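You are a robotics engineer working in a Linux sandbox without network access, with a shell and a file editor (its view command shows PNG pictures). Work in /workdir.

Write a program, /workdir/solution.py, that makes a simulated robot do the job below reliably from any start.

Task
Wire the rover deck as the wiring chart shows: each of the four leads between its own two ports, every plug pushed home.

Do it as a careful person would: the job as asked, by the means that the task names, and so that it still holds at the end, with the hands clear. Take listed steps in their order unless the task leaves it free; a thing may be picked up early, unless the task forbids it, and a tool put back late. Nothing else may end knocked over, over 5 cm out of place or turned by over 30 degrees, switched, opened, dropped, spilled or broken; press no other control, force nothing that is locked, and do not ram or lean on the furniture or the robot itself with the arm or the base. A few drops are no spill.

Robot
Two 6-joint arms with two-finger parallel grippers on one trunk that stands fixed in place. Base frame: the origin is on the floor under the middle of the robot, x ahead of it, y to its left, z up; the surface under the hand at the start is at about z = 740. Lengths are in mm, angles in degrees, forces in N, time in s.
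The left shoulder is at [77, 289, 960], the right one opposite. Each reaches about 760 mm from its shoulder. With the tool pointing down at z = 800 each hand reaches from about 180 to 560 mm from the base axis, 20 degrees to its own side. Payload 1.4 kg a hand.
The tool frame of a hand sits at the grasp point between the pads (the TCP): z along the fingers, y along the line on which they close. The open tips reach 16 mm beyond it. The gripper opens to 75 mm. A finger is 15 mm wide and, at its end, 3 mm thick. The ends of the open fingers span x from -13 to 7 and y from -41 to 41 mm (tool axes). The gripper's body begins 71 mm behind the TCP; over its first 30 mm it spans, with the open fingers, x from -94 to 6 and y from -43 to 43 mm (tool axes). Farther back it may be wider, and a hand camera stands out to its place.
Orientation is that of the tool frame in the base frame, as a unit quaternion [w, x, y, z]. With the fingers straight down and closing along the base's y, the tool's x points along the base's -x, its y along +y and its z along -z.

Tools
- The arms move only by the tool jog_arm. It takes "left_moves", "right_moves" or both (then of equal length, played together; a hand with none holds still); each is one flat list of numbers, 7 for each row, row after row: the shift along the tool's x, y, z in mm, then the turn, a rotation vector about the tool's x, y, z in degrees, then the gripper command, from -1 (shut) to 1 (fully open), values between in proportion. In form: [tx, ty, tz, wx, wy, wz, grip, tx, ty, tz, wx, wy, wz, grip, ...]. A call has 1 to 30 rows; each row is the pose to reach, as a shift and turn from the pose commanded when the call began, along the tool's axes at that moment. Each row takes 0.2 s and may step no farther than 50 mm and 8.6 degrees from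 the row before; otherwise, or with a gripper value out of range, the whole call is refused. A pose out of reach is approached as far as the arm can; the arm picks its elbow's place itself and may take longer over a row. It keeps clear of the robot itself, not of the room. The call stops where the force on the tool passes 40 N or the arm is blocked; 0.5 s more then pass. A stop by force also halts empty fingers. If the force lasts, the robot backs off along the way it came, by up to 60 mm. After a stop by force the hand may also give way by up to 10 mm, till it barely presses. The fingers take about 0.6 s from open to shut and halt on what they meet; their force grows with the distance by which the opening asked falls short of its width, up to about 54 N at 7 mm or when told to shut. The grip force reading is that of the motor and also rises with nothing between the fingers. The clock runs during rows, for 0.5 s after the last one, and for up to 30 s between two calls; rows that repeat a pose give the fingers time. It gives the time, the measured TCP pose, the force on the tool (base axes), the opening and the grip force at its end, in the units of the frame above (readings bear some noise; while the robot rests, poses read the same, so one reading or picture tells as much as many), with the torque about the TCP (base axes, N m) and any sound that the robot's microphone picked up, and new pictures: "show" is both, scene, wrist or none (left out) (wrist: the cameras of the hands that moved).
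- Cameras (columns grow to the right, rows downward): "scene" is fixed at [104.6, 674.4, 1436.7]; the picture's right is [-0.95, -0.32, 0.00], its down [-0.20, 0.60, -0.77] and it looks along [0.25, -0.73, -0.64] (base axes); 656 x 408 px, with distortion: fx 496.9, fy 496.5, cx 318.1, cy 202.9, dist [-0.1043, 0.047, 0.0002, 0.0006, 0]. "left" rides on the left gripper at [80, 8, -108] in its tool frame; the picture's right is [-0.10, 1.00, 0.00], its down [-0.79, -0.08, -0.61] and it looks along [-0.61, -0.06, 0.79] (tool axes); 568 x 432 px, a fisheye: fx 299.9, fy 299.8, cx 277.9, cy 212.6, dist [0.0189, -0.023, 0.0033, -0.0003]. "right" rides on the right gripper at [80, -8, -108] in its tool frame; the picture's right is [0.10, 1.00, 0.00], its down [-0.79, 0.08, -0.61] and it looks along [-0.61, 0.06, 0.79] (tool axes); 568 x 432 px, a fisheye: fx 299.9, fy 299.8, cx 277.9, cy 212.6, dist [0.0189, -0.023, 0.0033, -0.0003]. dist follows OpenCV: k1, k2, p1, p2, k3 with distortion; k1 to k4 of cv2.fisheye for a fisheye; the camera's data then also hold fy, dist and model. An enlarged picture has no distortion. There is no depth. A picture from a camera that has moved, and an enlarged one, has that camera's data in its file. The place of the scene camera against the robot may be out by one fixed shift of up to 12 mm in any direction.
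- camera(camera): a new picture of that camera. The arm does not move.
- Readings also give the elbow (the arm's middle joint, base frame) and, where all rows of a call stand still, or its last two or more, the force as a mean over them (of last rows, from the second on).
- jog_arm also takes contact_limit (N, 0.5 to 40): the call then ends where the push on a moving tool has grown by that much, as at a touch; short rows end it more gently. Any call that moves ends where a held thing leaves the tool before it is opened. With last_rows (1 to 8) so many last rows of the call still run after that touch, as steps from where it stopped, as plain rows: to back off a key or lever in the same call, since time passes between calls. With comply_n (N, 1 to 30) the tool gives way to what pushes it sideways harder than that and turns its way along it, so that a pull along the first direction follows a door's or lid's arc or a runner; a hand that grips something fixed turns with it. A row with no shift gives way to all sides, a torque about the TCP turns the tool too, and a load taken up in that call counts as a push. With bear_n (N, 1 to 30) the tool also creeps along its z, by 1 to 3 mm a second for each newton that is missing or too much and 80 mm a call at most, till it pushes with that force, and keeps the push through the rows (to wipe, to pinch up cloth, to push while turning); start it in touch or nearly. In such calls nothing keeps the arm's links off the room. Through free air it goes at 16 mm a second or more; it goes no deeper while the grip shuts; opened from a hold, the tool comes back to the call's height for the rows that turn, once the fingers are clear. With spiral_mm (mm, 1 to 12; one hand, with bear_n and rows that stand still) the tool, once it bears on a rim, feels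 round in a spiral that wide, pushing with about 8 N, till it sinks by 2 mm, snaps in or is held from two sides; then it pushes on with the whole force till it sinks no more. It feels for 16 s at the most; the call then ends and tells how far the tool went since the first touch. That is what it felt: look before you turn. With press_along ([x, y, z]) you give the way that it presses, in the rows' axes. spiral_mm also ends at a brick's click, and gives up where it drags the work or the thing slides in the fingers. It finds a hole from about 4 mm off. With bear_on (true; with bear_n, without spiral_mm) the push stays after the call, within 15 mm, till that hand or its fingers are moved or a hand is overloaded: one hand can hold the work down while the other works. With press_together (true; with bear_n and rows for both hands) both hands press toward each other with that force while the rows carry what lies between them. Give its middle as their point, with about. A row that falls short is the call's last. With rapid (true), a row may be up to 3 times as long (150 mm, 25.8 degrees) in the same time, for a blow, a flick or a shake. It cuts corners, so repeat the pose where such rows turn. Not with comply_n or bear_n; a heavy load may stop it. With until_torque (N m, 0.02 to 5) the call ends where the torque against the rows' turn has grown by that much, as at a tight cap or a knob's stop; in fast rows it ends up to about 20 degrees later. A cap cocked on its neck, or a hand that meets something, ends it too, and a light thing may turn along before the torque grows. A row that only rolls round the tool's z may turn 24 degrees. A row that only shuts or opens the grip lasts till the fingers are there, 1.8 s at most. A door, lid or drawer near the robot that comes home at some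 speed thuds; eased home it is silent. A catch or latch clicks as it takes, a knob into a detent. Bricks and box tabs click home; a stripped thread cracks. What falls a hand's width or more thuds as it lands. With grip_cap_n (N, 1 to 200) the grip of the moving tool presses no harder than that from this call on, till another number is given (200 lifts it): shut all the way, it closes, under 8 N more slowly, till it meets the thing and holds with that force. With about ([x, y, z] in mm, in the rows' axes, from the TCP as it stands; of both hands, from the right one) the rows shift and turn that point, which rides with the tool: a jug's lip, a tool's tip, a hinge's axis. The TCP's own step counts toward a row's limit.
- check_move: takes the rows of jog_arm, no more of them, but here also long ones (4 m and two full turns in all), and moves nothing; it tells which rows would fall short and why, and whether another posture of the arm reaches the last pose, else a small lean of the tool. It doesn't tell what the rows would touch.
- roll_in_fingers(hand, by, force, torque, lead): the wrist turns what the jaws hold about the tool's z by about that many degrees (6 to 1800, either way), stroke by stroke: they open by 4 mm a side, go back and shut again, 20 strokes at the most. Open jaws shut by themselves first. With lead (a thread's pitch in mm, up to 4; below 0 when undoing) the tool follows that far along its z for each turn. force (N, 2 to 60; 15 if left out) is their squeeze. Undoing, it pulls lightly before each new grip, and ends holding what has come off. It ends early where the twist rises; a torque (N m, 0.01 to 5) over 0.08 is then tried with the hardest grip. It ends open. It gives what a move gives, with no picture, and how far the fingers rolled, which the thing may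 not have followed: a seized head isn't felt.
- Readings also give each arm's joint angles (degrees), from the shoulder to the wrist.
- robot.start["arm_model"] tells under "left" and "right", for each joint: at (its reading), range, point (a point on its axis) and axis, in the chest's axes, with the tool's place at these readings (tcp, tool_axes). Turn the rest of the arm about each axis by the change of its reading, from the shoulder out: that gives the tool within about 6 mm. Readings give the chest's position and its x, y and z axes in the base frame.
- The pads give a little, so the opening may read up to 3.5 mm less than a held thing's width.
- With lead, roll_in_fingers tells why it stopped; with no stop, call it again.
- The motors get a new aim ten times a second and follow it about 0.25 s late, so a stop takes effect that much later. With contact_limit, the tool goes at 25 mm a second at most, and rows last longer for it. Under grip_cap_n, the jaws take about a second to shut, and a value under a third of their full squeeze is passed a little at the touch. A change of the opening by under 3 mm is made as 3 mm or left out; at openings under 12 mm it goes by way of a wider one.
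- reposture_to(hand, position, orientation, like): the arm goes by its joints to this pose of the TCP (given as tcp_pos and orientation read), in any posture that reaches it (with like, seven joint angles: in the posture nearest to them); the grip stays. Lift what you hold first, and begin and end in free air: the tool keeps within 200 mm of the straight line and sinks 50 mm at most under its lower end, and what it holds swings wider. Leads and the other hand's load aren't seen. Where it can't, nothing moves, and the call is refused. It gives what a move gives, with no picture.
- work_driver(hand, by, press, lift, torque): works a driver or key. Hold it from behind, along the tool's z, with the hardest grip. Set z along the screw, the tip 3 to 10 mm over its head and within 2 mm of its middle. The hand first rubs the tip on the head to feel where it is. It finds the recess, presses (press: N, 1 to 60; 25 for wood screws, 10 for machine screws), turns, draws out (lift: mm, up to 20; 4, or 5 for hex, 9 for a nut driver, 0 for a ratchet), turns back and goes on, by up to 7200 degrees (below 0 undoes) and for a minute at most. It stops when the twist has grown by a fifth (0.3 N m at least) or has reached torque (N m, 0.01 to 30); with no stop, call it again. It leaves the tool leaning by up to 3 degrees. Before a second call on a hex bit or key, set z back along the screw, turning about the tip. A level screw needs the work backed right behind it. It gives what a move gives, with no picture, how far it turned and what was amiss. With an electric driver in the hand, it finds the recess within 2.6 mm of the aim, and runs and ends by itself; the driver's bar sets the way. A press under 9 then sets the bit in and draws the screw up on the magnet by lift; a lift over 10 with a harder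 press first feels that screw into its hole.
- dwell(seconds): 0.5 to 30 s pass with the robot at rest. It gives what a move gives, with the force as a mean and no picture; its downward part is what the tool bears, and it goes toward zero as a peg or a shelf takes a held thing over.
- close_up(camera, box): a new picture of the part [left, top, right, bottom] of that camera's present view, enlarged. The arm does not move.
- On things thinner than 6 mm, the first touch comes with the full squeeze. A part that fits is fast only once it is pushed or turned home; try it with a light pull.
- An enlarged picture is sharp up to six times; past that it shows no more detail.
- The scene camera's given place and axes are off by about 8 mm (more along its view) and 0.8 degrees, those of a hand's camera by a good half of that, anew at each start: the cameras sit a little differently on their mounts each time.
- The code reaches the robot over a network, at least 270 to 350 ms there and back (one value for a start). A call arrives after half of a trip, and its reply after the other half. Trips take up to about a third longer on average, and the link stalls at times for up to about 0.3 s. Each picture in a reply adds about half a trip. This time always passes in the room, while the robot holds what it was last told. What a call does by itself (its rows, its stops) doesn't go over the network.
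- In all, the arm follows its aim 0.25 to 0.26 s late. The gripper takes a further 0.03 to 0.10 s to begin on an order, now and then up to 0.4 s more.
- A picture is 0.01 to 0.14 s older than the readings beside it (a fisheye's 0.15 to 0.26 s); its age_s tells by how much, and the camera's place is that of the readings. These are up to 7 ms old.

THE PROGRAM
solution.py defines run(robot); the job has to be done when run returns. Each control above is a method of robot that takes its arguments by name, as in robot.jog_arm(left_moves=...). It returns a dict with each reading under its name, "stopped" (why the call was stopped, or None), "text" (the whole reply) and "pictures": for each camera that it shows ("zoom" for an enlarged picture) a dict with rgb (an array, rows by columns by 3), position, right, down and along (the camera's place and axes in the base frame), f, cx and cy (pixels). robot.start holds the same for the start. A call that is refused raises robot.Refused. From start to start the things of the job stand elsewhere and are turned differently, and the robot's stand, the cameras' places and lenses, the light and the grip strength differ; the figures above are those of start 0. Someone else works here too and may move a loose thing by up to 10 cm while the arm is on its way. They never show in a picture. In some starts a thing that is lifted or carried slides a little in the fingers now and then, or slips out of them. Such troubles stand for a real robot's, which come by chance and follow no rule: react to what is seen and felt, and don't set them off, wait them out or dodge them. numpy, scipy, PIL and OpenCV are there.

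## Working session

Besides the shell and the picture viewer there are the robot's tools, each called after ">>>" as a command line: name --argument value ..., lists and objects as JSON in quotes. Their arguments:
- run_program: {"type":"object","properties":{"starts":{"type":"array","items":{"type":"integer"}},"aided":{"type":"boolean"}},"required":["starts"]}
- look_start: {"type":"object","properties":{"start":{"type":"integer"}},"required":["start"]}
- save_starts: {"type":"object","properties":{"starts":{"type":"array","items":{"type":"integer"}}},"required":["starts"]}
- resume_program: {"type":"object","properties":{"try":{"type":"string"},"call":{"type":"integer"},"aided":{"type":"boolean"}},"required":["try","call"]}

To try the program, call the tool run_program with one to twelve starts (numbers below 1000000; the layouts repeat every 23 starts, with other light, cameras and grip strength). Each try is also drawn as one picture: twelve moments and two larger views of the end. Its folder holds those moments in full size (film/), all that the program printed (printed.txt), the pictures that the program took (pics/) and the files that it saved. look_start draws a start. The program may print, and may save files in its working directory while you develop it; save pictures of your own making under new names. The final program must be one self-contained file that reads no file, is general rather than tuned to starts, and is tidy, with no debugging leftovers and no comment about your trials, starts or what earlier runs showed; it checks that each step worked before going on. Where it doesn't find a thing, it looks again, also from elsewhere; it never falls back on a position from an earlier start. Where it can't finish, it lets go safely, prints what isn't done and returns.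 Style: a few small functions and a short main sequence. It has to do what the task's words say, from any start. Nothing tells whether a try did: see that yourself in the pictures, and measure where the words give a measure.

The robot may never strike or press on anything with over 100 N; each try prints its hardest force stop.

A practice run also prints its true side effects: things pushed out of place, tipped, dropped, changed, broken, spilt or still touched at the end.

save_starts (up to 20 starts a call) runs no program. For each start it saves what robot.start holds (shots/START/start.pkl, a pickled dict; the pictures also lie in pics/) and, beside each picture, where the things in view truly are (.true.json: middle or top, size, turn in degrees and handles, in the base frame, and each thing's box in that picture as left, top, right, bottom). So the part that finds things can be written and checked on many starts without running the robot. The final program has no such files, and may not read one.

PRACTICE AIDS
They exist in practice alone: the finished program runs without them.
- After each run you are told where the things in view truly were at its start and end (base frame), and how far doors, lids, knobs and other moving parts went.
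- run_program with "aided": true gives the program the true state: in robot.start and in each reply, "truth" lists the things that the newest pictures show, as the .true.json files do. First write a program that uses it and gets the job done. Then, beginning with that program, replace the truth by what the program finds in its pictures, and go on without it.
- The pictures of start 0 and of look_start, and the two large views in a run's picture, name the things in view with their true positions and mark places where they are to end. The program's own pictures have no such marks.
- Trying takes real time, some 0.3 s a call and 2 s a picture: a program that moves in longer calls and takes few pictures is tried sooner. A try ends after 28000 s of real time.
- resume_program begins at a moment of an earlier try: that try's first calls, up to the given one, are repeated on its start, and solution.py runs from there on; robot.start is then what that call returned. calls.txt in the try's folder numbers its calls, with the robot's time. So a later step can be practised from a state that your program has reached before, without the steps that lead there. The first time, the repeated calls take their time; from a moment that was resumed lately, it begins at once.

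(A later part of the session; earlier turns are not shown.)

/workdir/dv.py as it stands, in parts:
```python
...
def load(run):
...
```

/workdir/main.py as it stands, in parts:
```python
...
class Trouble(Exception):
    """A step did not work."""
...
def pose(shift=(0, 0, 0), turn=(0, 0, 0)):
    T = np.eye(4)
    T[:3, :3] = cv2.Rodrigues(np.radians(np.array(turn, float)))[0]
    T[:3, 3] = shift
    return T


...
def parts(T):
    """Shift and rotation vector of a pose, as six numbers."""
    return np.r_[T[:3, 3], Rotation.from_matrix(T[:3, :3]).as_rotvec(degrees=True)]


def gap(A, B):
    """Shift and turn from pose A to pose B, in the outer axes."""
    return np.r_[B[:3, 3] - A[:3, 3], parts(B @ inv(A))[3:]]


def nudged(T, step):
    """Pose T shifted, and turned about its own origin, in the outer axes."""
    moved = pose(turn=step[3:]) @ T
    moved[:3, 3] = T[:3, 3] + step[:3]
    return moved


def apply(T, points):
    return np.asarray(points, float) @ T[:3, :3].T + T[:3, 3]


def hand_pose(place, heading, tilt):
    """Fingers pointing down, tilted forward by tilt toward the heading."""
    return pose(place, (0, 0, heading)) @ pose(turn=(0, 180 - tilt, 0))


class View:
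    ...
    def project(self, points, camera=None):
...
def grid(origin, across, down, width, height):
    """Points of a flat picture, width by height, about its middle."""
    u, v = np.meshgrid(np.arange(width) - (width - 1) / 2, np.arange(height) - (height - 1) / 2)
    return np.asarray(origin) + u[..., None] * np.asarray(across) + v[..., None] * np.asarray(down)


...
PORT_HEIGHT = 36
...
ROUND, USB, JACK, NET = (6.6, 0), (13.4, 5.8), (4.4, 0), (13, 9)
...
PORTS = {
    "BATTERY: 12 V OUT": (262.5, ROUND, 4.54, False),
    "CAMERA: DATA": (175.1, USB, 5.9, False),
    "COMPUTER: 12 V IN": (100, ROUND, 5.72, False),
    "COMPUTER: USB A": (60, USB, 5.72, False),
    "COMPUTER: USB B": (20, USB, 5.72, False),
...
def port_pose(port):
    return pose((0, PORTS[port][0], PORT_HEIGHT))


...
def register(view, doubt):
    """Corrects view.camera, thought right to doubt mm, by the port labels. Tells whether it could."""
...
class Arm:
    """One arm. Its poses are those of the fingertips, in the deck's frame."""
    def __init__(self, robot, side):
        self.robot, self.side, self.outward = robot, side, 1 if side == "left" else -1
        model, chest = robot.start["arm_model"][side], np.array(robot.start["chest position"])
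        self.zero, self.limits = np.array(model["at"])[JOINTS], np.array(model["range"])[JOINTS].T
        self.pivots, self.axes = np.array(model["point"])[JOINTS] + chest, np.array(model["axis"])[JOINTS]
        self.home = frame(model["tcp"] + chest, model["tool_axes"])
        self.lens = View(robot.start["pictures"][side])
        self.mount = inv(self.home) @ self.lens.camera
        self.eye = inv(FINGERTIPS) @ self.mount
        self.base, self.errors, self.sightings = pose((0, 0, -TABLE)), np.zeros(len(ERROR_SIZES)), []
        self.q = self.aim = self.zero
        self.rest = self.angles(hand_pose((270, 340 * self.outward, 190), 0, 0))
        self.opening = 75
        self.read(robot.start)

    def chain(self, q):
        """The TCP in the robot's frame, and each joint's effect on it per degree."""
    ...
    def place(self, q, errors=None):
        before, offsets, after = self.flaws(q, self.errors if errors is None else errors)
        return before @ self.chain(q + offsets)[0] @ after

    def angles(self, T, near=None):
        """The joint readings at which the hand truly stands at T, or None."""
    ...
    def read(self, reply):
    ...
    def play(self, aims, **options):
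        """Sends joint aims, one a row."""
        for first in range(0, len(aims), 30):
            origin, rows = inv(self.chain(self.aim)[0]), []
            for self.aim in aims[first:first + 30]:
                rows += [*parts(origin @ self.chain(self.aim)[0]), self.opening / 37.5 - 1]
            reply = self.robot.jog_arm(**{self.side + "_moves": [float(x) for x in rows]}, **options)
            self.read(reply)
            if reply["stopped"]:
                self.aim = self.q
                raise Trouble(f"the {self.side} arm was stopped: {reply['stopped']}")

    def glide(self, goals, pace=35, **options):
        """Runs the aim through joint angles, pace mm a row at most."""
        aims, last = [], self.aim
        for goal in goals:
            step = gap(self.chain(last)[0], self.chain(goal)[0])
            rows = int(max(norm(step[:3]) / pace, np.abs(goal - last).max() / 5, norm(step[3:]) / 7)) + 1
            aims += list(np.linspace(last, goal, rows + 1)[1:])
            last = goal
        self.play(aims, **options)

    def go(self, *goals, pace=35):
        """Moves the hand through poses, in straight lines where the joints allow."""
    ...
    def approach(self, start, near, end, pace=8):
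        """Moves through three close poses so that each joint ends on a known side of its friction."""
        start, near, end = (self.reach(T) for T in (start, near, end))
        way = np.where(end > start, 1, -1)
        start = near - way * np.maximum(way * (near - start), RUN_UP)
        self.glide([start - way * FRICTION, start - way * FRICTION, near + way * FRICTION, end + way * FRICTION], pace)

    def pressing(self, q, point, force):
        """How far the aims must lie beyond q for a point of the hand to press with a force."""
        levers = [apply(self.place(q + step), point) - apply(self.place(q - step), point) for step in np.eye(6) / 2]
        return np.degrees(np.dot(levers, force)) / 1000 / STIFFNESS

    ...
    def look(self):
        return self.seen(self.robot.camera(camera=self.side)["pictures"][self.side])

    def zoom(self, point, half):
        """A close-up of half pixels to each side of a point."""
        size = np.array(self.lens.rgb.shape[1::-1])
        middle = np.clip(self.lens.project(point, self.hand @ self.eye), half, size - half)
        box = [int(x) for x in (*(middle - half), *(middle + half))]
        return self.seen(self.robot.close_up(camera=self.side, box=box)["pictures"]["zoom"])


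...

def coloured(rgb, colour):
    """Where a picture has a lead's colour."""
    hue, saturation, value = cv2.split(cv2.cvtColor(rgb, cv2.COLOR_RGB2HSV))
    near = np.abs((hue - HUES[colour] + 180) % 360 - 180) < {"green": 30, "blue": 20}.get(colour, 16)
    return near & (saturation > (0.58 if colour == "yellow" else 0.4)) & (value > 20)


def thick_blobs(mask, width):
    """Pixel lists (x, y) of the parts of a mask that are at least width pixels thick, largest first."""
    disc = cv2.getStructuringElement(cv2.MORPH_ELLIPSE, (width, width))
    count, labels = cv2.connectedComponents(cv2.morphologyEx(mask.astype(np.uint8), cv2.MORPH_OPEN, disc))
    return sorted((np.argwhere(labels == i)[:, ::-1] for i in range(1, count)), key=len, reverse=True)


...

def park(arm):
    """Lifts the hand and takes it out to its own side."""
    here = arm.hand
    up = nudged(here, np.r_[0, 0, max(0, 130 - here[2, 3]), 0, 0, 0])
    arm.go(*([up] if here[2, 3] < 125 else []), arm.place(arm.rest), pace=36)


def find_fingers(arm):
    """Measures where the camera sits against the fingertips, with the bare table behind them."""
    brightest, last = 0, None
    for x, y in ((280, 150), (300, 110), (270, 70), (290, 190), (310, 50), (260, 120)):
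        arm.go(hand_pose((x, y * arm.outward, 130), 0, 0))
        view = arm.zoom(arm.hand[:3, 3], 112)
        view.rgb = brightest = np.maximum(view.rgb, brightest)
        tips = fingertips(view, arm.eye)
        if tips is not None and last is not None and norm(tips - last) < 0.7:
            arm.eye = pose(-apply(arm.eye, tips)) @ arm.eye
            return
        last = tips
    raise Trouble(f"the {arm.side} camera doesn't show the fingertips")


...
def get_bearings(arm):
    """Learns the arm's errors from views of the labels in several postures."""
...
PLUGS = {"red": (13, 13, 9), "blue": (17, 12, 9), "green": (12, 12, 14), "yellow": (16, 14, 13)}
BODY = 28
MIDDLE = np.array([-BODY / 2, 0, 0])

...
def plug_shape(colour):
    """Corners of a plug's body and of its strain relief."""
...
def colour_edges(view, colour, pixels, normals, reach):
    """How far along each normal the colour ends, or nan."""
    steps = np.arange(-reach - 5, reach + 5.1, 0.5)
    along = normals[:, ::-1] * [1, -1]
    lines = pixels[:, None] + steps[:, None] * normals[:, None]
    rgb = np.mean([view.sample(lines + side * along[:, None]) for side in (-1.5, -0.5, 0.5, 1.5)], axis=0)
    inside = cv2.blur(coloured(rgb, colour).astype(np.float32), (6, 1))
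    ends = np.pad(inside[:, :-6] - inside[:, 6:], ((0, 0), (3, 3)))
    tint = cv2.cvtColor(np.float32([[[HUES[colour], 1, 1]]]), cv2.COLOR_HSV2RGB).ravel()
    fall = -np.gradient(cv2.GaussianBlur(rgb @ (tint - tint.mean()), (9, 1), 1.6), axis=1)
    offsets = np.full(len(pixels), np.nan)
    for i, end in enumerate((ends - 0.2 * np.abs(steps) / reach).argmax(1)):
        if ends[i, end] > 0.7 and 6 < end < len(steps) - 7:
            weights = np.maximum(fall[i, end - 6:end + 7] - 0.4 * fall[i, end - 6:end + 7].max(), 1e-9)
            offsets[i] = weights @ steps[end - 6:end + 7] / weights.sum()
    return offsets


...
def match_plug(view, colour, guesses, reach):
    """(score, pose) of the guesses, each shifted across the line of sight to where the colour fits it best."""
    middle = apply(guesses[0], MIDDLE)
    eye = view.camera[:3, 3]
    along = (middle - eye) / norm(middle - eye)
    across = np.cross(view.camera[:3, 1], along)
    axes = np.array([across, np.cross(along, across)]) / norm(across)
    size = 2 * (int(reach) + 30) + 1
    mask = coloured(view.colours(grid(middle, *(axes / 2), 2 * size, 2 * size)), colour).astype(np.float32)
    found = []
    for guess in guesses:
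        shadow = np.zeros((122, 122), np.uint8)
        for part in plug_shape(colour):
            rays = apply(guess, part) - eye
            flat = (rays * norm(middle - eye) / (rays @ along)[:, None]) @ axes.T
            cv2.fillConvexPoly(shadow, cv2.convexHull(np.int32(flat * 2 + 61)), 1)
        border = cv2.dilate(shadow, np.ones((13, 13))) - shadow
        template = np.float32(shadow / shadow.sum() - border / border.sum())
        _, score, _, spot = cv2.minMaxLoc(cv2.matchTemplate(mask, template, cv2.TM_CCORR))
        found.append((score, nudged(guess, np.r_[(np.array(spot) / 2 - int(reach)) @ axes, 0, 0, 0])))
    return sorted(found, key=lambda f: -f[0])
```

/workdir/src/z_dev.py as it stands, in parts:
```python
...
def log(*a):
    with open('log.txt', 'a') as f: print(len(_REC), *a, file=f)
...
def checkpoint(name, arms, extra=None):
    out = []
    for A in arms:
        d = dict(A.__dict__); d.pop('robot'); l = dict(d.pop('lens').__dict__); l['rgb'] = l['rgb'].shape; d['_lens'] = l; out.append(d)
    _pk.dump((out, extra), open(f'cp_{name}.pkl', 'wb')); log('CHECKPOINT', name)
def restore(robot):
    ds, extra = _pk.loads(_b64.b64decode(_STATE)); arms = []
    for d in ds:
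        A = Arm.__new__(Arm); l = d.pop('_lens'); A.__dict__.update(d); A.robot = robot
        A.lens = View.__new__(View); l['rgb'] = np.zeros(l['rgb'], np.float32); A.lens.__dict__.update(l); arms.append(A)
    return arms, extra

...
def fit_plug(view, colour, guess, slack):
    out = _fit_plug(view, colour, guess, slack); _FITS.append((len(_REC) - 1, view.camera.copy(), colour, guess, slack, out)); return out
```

View /workdir/v/m.png

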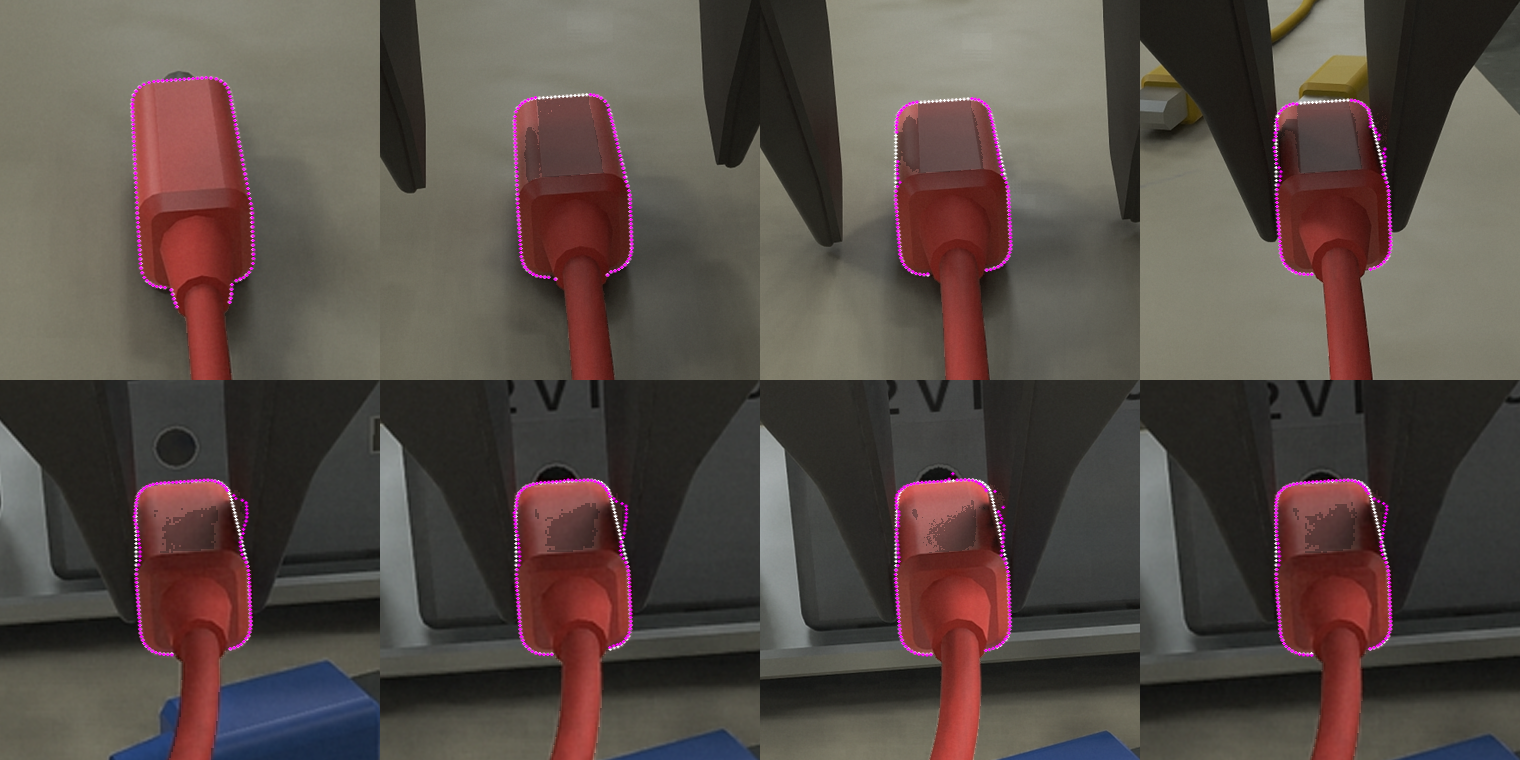

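```bash
cd /workdir; python3 - <<'E'
s=open('src/d_setup.py').read()
s=s.replace('''def coloured(rgb, colour):
    """Where a picture has a lead's colour."""''','''def coloured(rgb, colour, least=0.4):
    """Where a picture has a lead's colour, with at least that saturation."""''')
s=s.replace('''    return near & (saturation > (0.58 if colour == "yellow" else 0.4)) & (value > 20)''','''    return near & (saturation > (0.4 + 0.45 * least if colour == "yellow" else least)) & (saturation * value > 12)''')
open('src/d_setup.py','w').write(s)
s=open('src/e_plug.py').read()
s=s.replace("coloured(rgb, colour).astype","coloured(rgb, colour, 0.25).astype").replace("2 * size, 2 * size)), colour).astype","2 * size, 2 * size)), colour, 0.3).astype")
s=s.rstrip()+'''


def heading_of(T):
    return np.degrees(np.arctan2(T[1, 0], T[0, 0]))


def lying(colour, middle, heading, roll=0):
    """The pose of a plug that lies on the table."""
    return pose((*middle[:2], PLUGS[colour][1] / 2), (0, 0, heading)) @ pose(-MIDDLE, (roll, 0, 0))


def sight_plug(view, colour, guesses, reach):
    """The pose of a loose plug within reach of the guesses, or None."""
    fits = []
    for _, guess in match_plug(view, colour, guesses, reach)[:3]:
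        fits.append(fit_plug(view, colour, guess, np.array([4, 4, 3, 2, 2, 10])))
        if fits[-1][1] > 0.85:
            break
    if max(share for _, share in fits) < 0.85:
        start = max(fits, key=lambda fit: fit[1])[0]
        for roll in (0, 30, -30, 90) if colour in FLAT_NOSED else (0, 30, -30):
            plug, share = fit_plug(view, colour, start @ pose(turn=(roll, 0, 0)), np.array([4, 4, 6, 15, 10, 10]))
            fits.append((plug, share - 0.08))
    plug, share = max(fits, key=lambda fit: fit[1])
    return plug if share > 0.5 else None


'''
s=s.replace("BODY = 28\n",'FLAT_NOSED = ("blue", "yellow")\nBODY = 28\n')
open('src/e_plug.py','w').write(s)

s=open('src/c_arm.py').read()
s=s.replace('''            self.read(reply)
            if reply["stopped"]:
                self.aim = self.q
''','''            self.read(reply)
            self.heard = reply["text"].partition("heard:")[2].partition("\\n")[0]
            if reply["stopped"]:
                self.aim, self.adrift = self.q, True
''')
s=s.replace("        self.opening = 75\n","        self.opening, self.adrift, self.heard = 75, True, \"\"\n")
s=s.replace('''    def glide(''','''    def anchor(self):
        """In free air: makes the robot's commanded pose the aim again, as rows count from it."""
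        if self.adrift:
            tcp = self.chain(self.aim)[0]
            turn = np.roll(Rotation.from_matrix(tcp[:3, :3]).as_quat(), 1)
            self.read(self.robot.reposture_to(hand=self.side, position=tcp[:3, 3].tolist(), orientation=turn.tolist(),
                                              like=np.insert(self.aim, 2, 0).tolist()))
            self.adrift = False

    def glide(''')
open('src/c_arm.py','w').write(s)
s=open('src/d_setup.py').read()
a=s.index("def park"); b=s.index("def find_fingers")
s=s[:a]+'''def raised(T, height):
    return pose((0, 0, height)) @ T


def travel(arm, goal, height):
    """Goes to the goal with the fingertips at least that high on the way."""
    ends = [raised(T, max(0, height - T[2, 3])) for T in (arm.hand, goal)]
    arm.go(*[end for end, T in zip(ends, (arm.hand, goal)) if T[2, 3] < height - 5], goal)


def park(arm):
    """Lifts the hand and takes it out to its own side."""
    if np.abs(arm.q - arm.rest).max() > 3:
        travel(arm, arm.place(arm.rest), 110)
    arm.anchor()


'''+s[b:]
open('src/d_setup.py','w').write(s)
E
cat > src/f_plan.py <<'E'
# ---------------------------------------------------------------- finding plugs and choosing what to do

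# colour: (left port, right port)
LEADS = {
    "red": ("BATTERY: 12 V OUT", "COMPUTER: 12 V IN"),
    "blue": ("CAMERA: DATA", "COMPUTER: USB B"),
    "green": ("COMPUTER: SERIAL", "DRIVER: SERIAL"),
    "yellow": ("COMPUTER: NET A", "SCANNER: NET"),
}
TABLETOP = grid((-175, 0, 6), (0, -1, 0), (-1, 0, 0), 860, 370)
# What stands on the deck: (front, middle y, half width, top)
BLOCKS = [(-6, 0, 320, 14), (0, 0, 305, 62), (0, 175, 42, 82), (0, -259, 45, 82), (30, 0, 120, 75)]
GRIP_BACK = 21      # the fingertips' rear corners, behind the front of the body
TILTS = (33, 37, 29, 24)


def seen_on(view, colour, port, points):
    """Whether points are seen in line with the plug in a port."""
    corners = np.vstack(plug_shape(colour)) * [1.1, 1.3, 1.3]
    hull = cv2.convexHull(view.project(apply(port_pose(port), corners)).astype(np.float32))
    return cv2.pointPolygonTest(hull, tuple(map(float, view.project(points))), False) >= 0


def find_plugs(arms, colours, wired):
    """The loose plugs of these colours, and the points of the table that leads cover."""
    plugs, clutter = {colour: [] for colour in colours}, []
    wanted = {colour: sum(port not in wired for port in LEADS[colour]) for colour in colours}
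    side = 0 if sum(PORTS[port][0] for colour in colours for port in LEADS[colour]) >= 0 else 1
    for arm, spots in ((arms[side], ((-150, 230, 0), (-150, 20, -50))), (arms[1 - side], ((-150, 230, 0), (-150, 20, -50))),
                       (arms[side], ((-200, 320, -40), (-110, 120, 30)))):
        park(arms[arm is arms[0]])
        for x, y, heading in spots:
            travel(arm, hand_pose((x, y * arm.outward, 170), heading * arm.outward, 0), 110)
            view = arm.look()
            rgb = view.colours(TABLETOP)
            clutter += [TABLETOP[coloured(rgb, colour)][::5] for colour in PLUGS]
            for colour in colours:
                for blob in thick_blobs(coloured(rgb, colour), 9)[:6]:
                    spot = TABLETOP[blob[:, 1], blob[:, 0]].mean(0)
                    known = [apply(plug, MIDDLE) for plug in plugs[colour]]
                    if (len(known) == wanted[colour] or not 60 < len(blob) < 2500 or spot[0] > -3
                            or any(norm(spot - other) < 16 for other in known)
                            or any(seen_on(view, colour, port, spot) for port in LEADS[colour] if port in wired)):
                        continue
                    close = arm.zoom(spot, 30)
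                    plug = sight_plug(close, colour, [lying(colour, spot, h) for h in range(0, 360, 15)], 12)
                    log('candidate', colour, spot, len(blob), None if plug is None else parts(plug))  # DEV
                    if plug is not None and all(norm(apply(plug, MIDDLE) - other) > 11 for other in known):
                        plugs[colour].append(plug)
            if all(len(plugs[colour]) == wanted[colour] for colour in colours):
                return plugs, np.vstack(clutter)
    return plugs, np.vstack(clutter)


def grasp(colour, tilt, backward=False):
    """The hand's pose in the frame of the plug that it takes."""
    back = BODY - GRIP_BACK if backward else GRIP_BACK - 4 * (tilt < 10)
    return hand_pose((-back, 0, 1.5 - PLUGS[colour][1] / 2), 180 * backward, tilt)


def level(plug):
    """The plug's pose without its roll."""
    pitch = -np.degrees(np.arcsin(plug[2, 0]))
    return pose(plug[:3, 3], (0, 0, heading_of(plug))) @ pose(turn=(0, pitch if abs(pitch) > 4 else 0, 0))


def is_clear(hand, opening, wired, margin):
    """Whether the fingers and the camera keep off the deck and off the plugs in it."""
    fingers = [(-front * (10 + 0.9 * up), side * (opening / 2 + thick * (3 + 0.3 * up)), -up)
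               for up in range(0, 88, 4) for front in (0, 0.5, 1) for side in (1, -1) for thick in (0, 1)]
    camera = np.array(list(product((-24, 0, 24), repeat=3))) * [1, 1.3, 1] + [74, 0, -124]
    x, y, z = apply(hand, np.vstack([fingers, camera])).T
    hits = [(x > front - margin) & (np.abs(y - middle) < half + margin) & (z < top + margin) for front, middle, half, top in BLOCKS]
    hits += [(x > -45 - margin) & (np.abs(y - PORTS[port][0]) < 9 + margin) & (np.abs(z - PORT_HEIGHT) < 7 + margin)
             for port in wired]
    return not np.any(hits)


def in_reach(arm, hand):
    """Whether the arm reaches a pose, and the way to it from above, with room to spare in its joints."""
    q = arm.angles(hand, arm.rest)
    if q is None or np.any((q < arm.limits[0] + 4) | (q > arm.limits[1] - 4)) or q[2] > 158:
        return False
    return arm.angles(raised(hand, 60), q) is not None


def can_take(arm, colour, plug, grip, wired):
    hand, opening = level(plug) @ grip, PLUGS[colour][0] + 18
    return all(is_clear(raised(hand, z), opening, wired, 3) for z in (0, 15, 30)) and in_reach(arm, hand)


def ways_in(arms, colour, port, wired):
    """The (arm, grip) that can push a plug into this port, the best first."""
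    ways = [(arm, grasp(colour, tilt)) for tilt in TILTS for arm in sorted(arms, key=lambda a: -a.outward * PORTS[port][0])]
    return [(arm, grip) for arm, grip in ways
            if is_clear(port_pose(port) @ grip, PLUGS[colour][0], wired, 0) and in_reach(arm, port_pose(port) @ grip)]


def way_over(arms, colour, plug, ways, wired, clutter):
    """(arm, grip, spot) to lay the plug down where one of the ways in can take it from, or None."""
    here, spots = apply(plug, MIDDLE), []
    anchors = [apply(port_pose(port), (-37, 0, 0)) for port in LEADS[colour] if port in wired]
    clutter = clutter[norm(clutter - here, axis=1) > 28]
    for x, y, heading in product(range(-220, -70, 30), range(-240, 241, 30), range(-90, 91, 30)):
        spot = lying(colour, (x, y), heading)
        room = min(norm(clutter - apply(spot, (along, 0, 0)), axis=1).min(initial=99) for along in (5, -18))
        taut = max([norm(apply(spot, (-37, 0, 0)) - anchor) - 230 for anchor in anchors] + [0])
        spots.append((norm([x, y] - here[:2]) + 15 * max(0, 28 - room) + 5 * taut + abs(heading) / 2, spot))
    takers = [(arm, grasp(colour, *how)) for how in ((20, False), (0, False), (0, True), (25, True)) for arm in arms]
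    takers = [(arm, grip) for arm, grip in takers if can_take(arm, colour, plug, grip, wired)]
    for _, spot in sorted(spots, key=lambda s: s[0]) if takers else []:
        if any(can_take(arm, colour, spot, grip, wired) for arm, grip in ways[:2]):
            for arm, grip in takers:
                if can_take(arm, colour, spot, grip, wired):
                    return arm, grip, spot
    return None


def next_job(plugs, wired):
    """(colour, plug, port): the plug nearest to the deck, and the port that keeps its lead uncrossed."""
    colour, plug = max(((colour, plug) for colour in plugs for plug in plugs[colour]), key=lambda p: p[1][0, 3])
    free = [port for port in LEADS[colour] if port not in wired]
    on_right = any(apply(inv(plug), apply(other, MIDDLE))[1] > 1 for other in plugs[colour])
    return colour, plug, free[-1 if on_right else 0]


E
cat > src/g_work.py <<'E'
# ---------------------------------------------------------------- handling a plug

CARRY = 62          # height of the fingertips on the way


def pick(arm, colour, plug, grip):
    """Takes a plug off the table. Gives its pose in the hand."""
    width = PLUGS[colour][0]
    arm.opening = width + 20
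    travel(arm, raised(level(plug) @ grip, 38), 90)
    for reach, heights in ((24, (30, 18, 10)), (6, (17, 7, 0))):
        view = arm.zoom(apply(plug, MIDDLE), 50 + reach)
        plug = sight_plug(view, colour, [plug @ pose(MIDDLE, (0, 0, turn)) @ pose(-MIDDLE) for turn in (0, -15, 15)], reach)
        if plug is None:
            raise Trouble(f"the {colour} plug is not where it was")
        log('pick', parts(plug), 'hand', gap(level(plug) @ grip, arm.hand))  # DEV
        arm.approach(*[raised(level(plug) @ grip, height) for height in heights])
    log('down', gap(level(plug) @ grip, arm.hand), arm.force)  # DEV
    arm.grip(0)
    log('width', arm.width)  # DEV
    if not -2.2 < arm.width - width < 0.8:
        raise Trouble(f"the fingers did not close on the {colour} plug's sides")
    held = inv(arm.hand) @ level(plug)
    held = inv(grip)
    arm.go(raised(arm.hand, CARRY - 15))
    return plug_in_hand(arm.zoom(apply(arm.hand @ held, MIDDLE), 55), arm, colour, held)


def plug_in_hand(view, arm, colour, held):
    """The plug's pose in the hand, which was about held."""
    hand = view.camera @ inv(arm.eye)
    plug, share = fit_plug(view, colour, hand @ held, np.array([2, 1, 2, 1.5, 5, 1.5]))
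    log('held %.2f' % share, parts(inv(plug) @ hand), arm.width)  # DEV
    if share < 0.5 or arm.width < PLUGS[colour][0] - 3:
        raise Trouble(f"the {colour} plug is not in the hand")
    return inv(hand) @ plug


def let_go(arm, colour):
    """Opens the fingers a little and draws them up and away."""
    arm.grip(PLUGS[colour][0] + 14)
    here = arm.hand
    back = pose((-8, 0, 0)) if here[0, 3] > -40 and here[2, 3] > 20 else pose()
    arm.go(back @ raised(here, 25), back @ back @ raised(here, 45))
    arm.anchor()


def lay_down(arm, colour, held, spot):
    hand = spot @ inv(held)
    travel(arm, raised(hand, 15), CARRY)
    arm.approach(raised(hand, 15), raised(hand, 8), raised(hand, 1.5))
    let_go(arm, colour)


def at_port(arm, colour, held, port):
    """Where the held plug is seen to be against a port, and its pose in the hand."""
    view = arm.zoom(port_pose(port)[:3, 3], 130)
    if not register(view, 6):
        raise Trouble(f"the labels at {port} can't be read")
    held = plug_in_hand(view, arm, colour, held)
    plug = view.camera @ inv(arm.eye) @ held
    log('at', port, gap(port_pose(port), plug), 'model', gap(port_pose(port), arm.hand @ held), arm.force)  # DEV
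    return plug, held


def push(arm, held, target, force):
    """Presses the held plug straight ahead with that force, and eases off again. Tells whether it snapped."""
    q = arm.reach(target @ inv(held))
    ramp = np.linspace(0, force, int(force / 4.5) + 2)[1:]
    try:
        arm.play([q + arm.pressing(q, held[:3, 3], (f, 0, 0)) for f in (*ramp, force, force, *ramp[-2::-1], 0)])
    except Trouble:
        pass
    log('push', force, arm.heard)  # DEV
    return bool(arm.heard)


def plug_in(arm, colour, held, port):
    """Carries the held plug to its port and pushes it home."""
    nose, home = PLUGS[colour][2], port_pose(port)
    target, force = home, 20

    def short(distance):
        return pose((-nose - distance, 0, 0)) @ target @ inv(held)

    travel(arm, short(45), CARRY)
    arm.approach(short(30), short(16), short(8))
    plug, held = at_port(arm, colour, held, port)
    target = nudged(home, gap(plug, arm.hand @ held))
    for _ in range(8):
        if plug[0, 3] < 2 - nose:
            arm.approach(short(16), short(5), short(-4))
            plug, held = at_port(arm, colour, held, port)
            miss = apply(plug, (nose, 0, 0))[1:] - home[1:3, 3]
            if norm(miss) > 1.3:
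                target = pose((0, *-miss)) @ target
                continue
        push(arm, held, pose((min(0, plug[0, 3] + 6), 0, 0)) @ target, force)
        plug, held = at_port(arm, colour, held, port)
        if plug[0, 3] > -1.8:
            return let_go(arm, colour)
        force = min(force + 6, 38) if plug[0, 3] > 2 - nose else force
    raise Trouble(f"the {colour} plug did not go into {port}")


def wire(arms, colour, plug, port, wired, clutter):
    """Puts the plug into the port, or lays it down where that can be done. Tells whether it is in."""
    ways = ways_in(arms, colour, port, wired)
    arm, grip, spot = next(((arm, grip, None) for arm, grip in ways if can_take(arm, colour, plug, grip, wired)), None) \
        or way_over(arms, colour, plug, ways, wired, clutter) or (None,) * 3
    if arm is None:
        raise Trouble(f"no hand can take the {colour} plug")
    log('JOB', colour, port, parts(plug), arm.side, parts(grip), None if spot is None else parts(spot))  # DEV
    park(arms[arm is arms[0]])
    try:
        held = pick(arm, colour, plug, grip)
        if spot is None:
            plug_in(arm, colour, held, port)
        else:
            lay_down(arm, colour, held, spot)
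    except Trouble:
        let_go(arm, colour)
        raise
    return spot is None


def wire_all(arms, wired):
    for turn in range(14):
        checkpoint(str(turn), arms, wired)  # DEV
        open_leads = {colour: sum(port not in wired for port in ports) for colour, ports in LEADS.items()}
        colours = [c for c in LEADS if open_leads[c] == 1] or [c for c in LEADS if open_leads[c]]
        if not colours:
            break
        try:
            plugs, clutter = find_plugs(arms, colours, wired)
            colour, plug, port = next_job(plugs, wired)
            if wire(arms, colour, plug, port, wired, clutter):
                wired.add(port)
        except Trouble as trouble:
            log('TROUBLE', trouble)  # DEV
    for arm in arms:
        park(arm)


def run(robot):
    arms = [Arm(robot, side) for side in ("left", "right")]
    for arm in arms:
        park(arm)
    for arm in arms:
        get_bearings(arm)
        log(arm.errors)  # DEV
    wire_all(arms, set())
E
cat > full.py <<'E'
_run = run
@harness
def run(robot):
    _run(robot)
    robot.jog_arm(left_moves=[0,0,0,0,0,0,0],show='both')
E
cat > res.py <<'E'
@harness
def run(robot):
    arms, wired = restore(robot)
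    wire_all(arms, wired)
    robot.jog_arm(left_moves=[0,0,0,0,0,0,0],show='both')
E
cat > build.sh <<'E'
cat src/[a-y]_*.py > full_src.py
grep -v '# DEV$' full_src.py > main.py
if [ "$1" = final ]; then cp main.py solution.py; else cat full_src.py src/z_dev.py $1 > solution.py; fi
if [ -n "$2" ]; then echo "_STATE = '$(base64 -w0 $2)'" >> solution.py; fi
E
sh build.sh full.py; cat > t5.py <<'E'
from dv import *
from main import *
import time
st,rec=load('007')
class R: start=st
arms=[Arm(R,'left'),Arm(R,'right')]
for dx,dy in ((482,14),(540,-105),(540,115),(470,-105),(470,115)):
    for A in arms: A.base=inv(pose((dx,dy,740)))
    print(dx,dy)
    for c in LEADS:
        for p in LEADS[c]:
            t=time.time(); W=ways_in(arms,c,p,set()); print('   ',p,[(a.side[0],round(180-parts(g)[4])) for a,g in W],[ (a.angles(port_pose(p)@g,a.rest)).round() for a,g in W[:1]],'%.2f'%(time.time()-t))
E
python3 t5.py
```

```text
Traceback (most recent call last):
  File "/workdir/t5.py", line 2, in <module>
    from main import *
  File "/workdir/main.py", line 948
    for arm in arms:
IndentationError: expected an indented block after 'except' statement on line 947
```

```bash
cd /workdir; sed -i "s/            log('TROUBLE', trouble)  # DEV/            log('TROUBLE', trouble)  # DEV\n            last = trouble/" src/g_work.py; sh build.sh full.py; python3 t5.py
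```

```text
482 14
    BATTERY: 12 V OUT [('l', 33), ('l', 37), ('l', 29), ('l', 24)] [array([  4.,  25., 126.,  -4.,  92.,   3.])] 0.05
    COMPUTER: 12 V IN [('l', 33), ('r', 33), ('l', 37), ('r', 37), ('l', 29), ('r', 29), ('l', 24)] [array([ 28.,  33., 112.,   5., 105.,  24.])] 0.04
    CAMERA: DATA [('l', 33), ('l', 37), ('l', 29)] [array([ 18.,  28., 121.,  -1., 100.,  15.])] 0.03
    COMPUTER: USB B [('l', 33), ('r', 33), ('l', 37), ('r', 37), ('l', 29), ('r', 29), ('l', 24), ('r', 24)] [array([ 38.,  41.,  97.,  15., 109.,  33.])] 0.03
    COMPUTER: SERIAL [('r', 33), ('l', 33), ('r', 37), ('l', 37), ('r', 29), ('l', 29), ('r', 24), ('l', 24)] [array([ 41.,  44.,  91.,  19., 111.,  36.])] 0.03
    DRIVER: SERIAL [('r', 33), ('r', 37), ('r', 29), ('r', 24)] [array([ 22.,  30., 118.,   2., 102.,  19.])] 0.05
    COMPUTER: NET A [('r', 33), ('l', 33), ('r', 37), ('l', 37), ('r', 29), ('l', 29), ('r', 24), ('l', 24)] [array([ 36.,  40., 100.,  13., 109.,  32.])] 0.03
    SCANNER: NET [('r', 33), ('r', 37), ('r', 29)] [array([  9.,  26., 125.,  -3.,  95.,   8.])] 0.04
540 -105
    BATTERY: 12 V OUT [('l', 33), ('l', 37), ('l', 29), ('l', 24)] [array([ 20.,  39., 102.,   8., 101.,  17.])] 0.05
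    COMPUTER: 12 V IN [('l', 33), ('r', 33), ('l', 37), ('r', 37), ('l', 29), ('r', 29), ('l', 24), ('r', 24)] [array([ 37.,  55.,  71.,  27., 109.,  33.])] 0.03
    CAMERA: DATA [('l', 33), ('r', 33), ('l', 37), ('r', 37), ('l', 29)] [array([ 30.,  46.,  88.,  16., 106.,  26.])] 0.03
    COMPUTER: USB B [('r', 33), ('l', 37), ('r', 37), ('r', 29), ('r', 24)] [array([ 28.,  44.,  91.,  15., 105.,  24.])] 0.04
    COMPUTER: SERIAL [('r', 33), ('r', 37), ('r', 29), ('r', 24)] [array([ 24.,  41.,  98.,  11., 103.,  20.])] 0.05
    DRIVER: SERIAL [('r', 33), ('r', 37), ('r', 29), ('r', 24)] [array([  3.,  35., 110.,   3.,  92.,   3.])] 0.04
    COMPUTER: NET A [('r', 33), ('r', 37), ('r', 29), ('r', 24)] [array([ 19.,  39., 103.,   7., 100.,  16.])] 0.04
    SCANNER: NET [('r', 33), ('r', 37), ('r', 29)] [array([ -9.,  36., 108.,   4.,  85.,  -8.])] 0.03
540 115
    BATTERY: 12 V OUT [('l', 33), ('l', 37), ('l', 29), ('l', 24)] [array([-11.,  36., 107.,   4.,  84.,  -9.])] 0.05
    COMPUTER: 12 V IN [('l', 33), ('l', 37), ('l', 29), ('l', 24)] [array([ 12.,  36., 107.,   5.,  96.,  10.])] 0.04
    CAMERA: DATA [('l', 33), ('l', 37), ('l', 29)] [array([  1.,  35., 110.,   3.,  91.,   1.])] 0.04
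    COMPUTER: USB B [('l', 33), ('l', 37), ('l', 29), ('l', 24)] [array([ 22.,  40.,  99.,  10., 102.,  19.])] 0.05
    COMPUTER: SERIAL [('l', 33), ('r', 37), ('l', 37), ('l', 29), ('l', 24)] [array([ 27.,  43.,  93.,  14., 104.,  23.])] 0.05
    DRIVER: SERIAL [('r', 33), ('l', 33), ('r', 37), ('l', 37), ('r', 29), ('l', 29), ('r', 24)] [array([ 31.,  47.,  86.,  18., 106.,  27.])] 0.03
    COMPUTER: NET A [('r', 33), ('l', 33), ('r', 37), ('l', 37), ('r', 29), ('l', 29), ('l', 24)] [array([ 41.,  64.,  53.,  37., 111.,  37.])] 0.03
    SCANNER: NET [('r', 33), ('r', 37), ('r', 29)] [array([ 21.,  40., 100.,   9., 101.,  18.])] 0.03
470 -105
    BATTERY: 12 V OUT [('l', 33), ('l', 37), ('l', 29), ('l', 24)] [array([ 23.,  28., 121.,   0., 102.,  20.])] 0.05
    COMPUTER: 12 V IN [('l', 33), ('r', 33), ('l', 37), ('r', 37), ('l', 29), ('r', 29), ('l', 24), ('r', 24)] [array([ 43.,  44.,  91.,  19., 112.,  38.])] 0.03
    CAMERA: DATA [('l', 33), ('r', 33), ('l', 37), ('r', 37), ('l', 29), ('r', 29)] [array([ 35.,  35., 107.,   9., 108.,  30.])] 0.02
    COMPUTER: USB B [('l', 33), ('r', 33), ('l', 37), ('r', 37), ('l', 29), ('r', 29), ('l', 24), ('r', 24)] [array([ 49.,  57.,  66.,  34., 114.,  44.])] 0.03
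    COMPUTER: SERIAL [('r', 33), ('l', 33), ('r', 37), ('l', 37), ('r', 29), ('r', 24)] [array([ 28.,  30., 116.,   3., 105.,  24.])] 0.04
    DRIVER: SERIAL [('r', 33), ('r', 37), ('r', 29), ('r', 24)] [array([  4.,  23., 129.,  -5.,  92.,   3.])] 0.05
    COMPUTER: NET A [('r', 33), ('r', 37), ('r', 29), ('r', 24)] [array([ 22.,  28., 121.,  -0., 102.,  19.])] 0.05
    SCANNER: NET [('r', 33), ('r', 37), ('r', 29)] [array([-11.,  24., 127.,  -4.,  84.,  -9.])] 0.04
470 115
    BATTERY: 12 V OUT [('l', 33), ('l', 37), ('l', 29), ('l', 24)] [array([-13.,  25., 127.,  -4.,  83., -11.])] 0.04
    COMPUTER: 12 V IN [('l', 33), ('l', 37), ('l', 29), ('l', 24)] [array([ 14.,  25., 126.,  -3.,  98.,  12.])] 0.04
    CAMERA: DATA [('l', 33), ('l', 37), ('l', 29)] [array([  2.,  23., 129.,  -5.,  91.,   1.])] 0.03
    COMPUTER: USB B [('l', 33), ('r', 33), ('l', 37), ('r', 37), ('l', 29), ('l', 24)] [array([ 26.,  30., 118.,   2., 104.,  23.])] 0.04
    COMPUTER: SERIAL [('r', 33), ('l', 33), ('r', 37), ('l', 37), ('r', 29), ('l', 29), ('r', 24), ('l', 24)] [array([ 50.,  59.,  62.,  36., 115.,  45.])] 0.03
    DRIVER: SERIAL [('r', 33), ('l', 33), ('r', 37), ('l', 37), ('r', 29), ('l', 29), ('r', 24), ('l', 24)] [array([ 36.,  37., 105.,  11., 109.,  32.])] 0.03
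    COMPUTER: NET A [('r', 33), ('l', 33), ('r', 37), ('l', 37), ('r', 29), ('l', 29), ('r', 24), ('l', 24)] [array([ 47.,  52.,  77.,  27., 113.,  42.])] 0.03
    SCANNER: NET [('r', 33), ('r', 37), ('l', 37), ('r', 29)] [array([ 25.,  29., 119.,   1., 103.,  21.])] 0.03
```

>>> run_program --starts '[0]'

```text
start 0: the program ran to its end; ended at 185 s after 180 calls; force stops 0; side effects: none; picture: runs/018_start0/film.png
truly, at the start (base frame, mm): red deck lead middle [283.0, 155.0, 743.0]; red plug middle [250.0, 48.0, 746.0], turned 175.0 degrees; red plug middle [296.0, 44.0, 746.0], turned 175.0 degrees; blue deck lead middle [380.0, 186.0, 743.0]; blue plug middle [393.0, 76.0, 746.0], turned -161.0 degrees; blue plug middle [436.0, 90.0, 746.0], turned -161.0 degrees; green deck lead middle [422.0, -109.0, 743.0]; green plug middle [403.0, 4.0, 746.0], turned -2.0 degrees; green plug middle [449.0, 2.0, 746.0], turned -2.0 degrees; yellow deck lead middle [237.0, -233.0, 742.0]; yellow plug middle [270.0, -115.0, 747.0], turned -26.0 degrees; yellow plug middle [311.0, -135.0, 747.0], turned -26.0 degrees
truly, at the end (base frame, mm): red deck lead middle [283.0, 155.0, 743.0]; red plug middle [250.0, 48.0, 746.0], turned 175.0 degrees; red plug middle [296.0, 44.0, 746.0], turned 175.0 degrees; blue deck lead middle [380.0, 186.0, 743.0]; blue plug middle [393.0, 76.0, 746.0], turned -161.0 degrees; blue plug middle [436.0, 90.0, 746.0], turned -161.0 degrees; green deck lead middle [422.0, -109.0, 743.0]; green plug middle [403.0, 4.0, 746.0], turned -2.0 degrees; green plug middle [449.0, 2.0, 746.0], turned -2.0 degrees; yellow deck lead middle [237.0, -233.0, 742.0]; yellow plug middle [270.0, -115.0, 747.0], turned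 -26.0 degrees; yellow plug middle [311.0, -135.0, 747.0], turned -26.0 degrees; gps receiver middle [410.0, 520.0, 748.0], turned -90.0 degrees; teal mailer right inner wall middle [373.0, 617.0, 741.0], turned to 0.0 degrees (shut 90.0, open 0.0); teal mailer right wall top middle [373.0, 649.0, 741.0], turned to 0.0 degrees (shut 90.0, open 0.0); teal mailer right front ear middle [291.0, 691.0, 741.0], turned to -0.0 degrees (shut 90.0, open 0.0)
truly, parts that move: teal mailer right inner wall turns from 90 (shut) to 0 (open) degrees: 0 at the start, 0 to 0 on the way, 0 at the end; teal mailer right wall top turns from 90 (shut) to 0 (open) degrees: 0 at the start, 0 to 0 on the way, 0 at the end; teal mailer right front ear turns from 90 (shut) to 0 (open) degrees: -0 at the start, -0 to -0 on the way, -0 at the end; teal mailer right outer wall turns from 90 (shut) to 0 (open) degrees: -0 at the start, -0 to -0 on the way, -0 at the end
```

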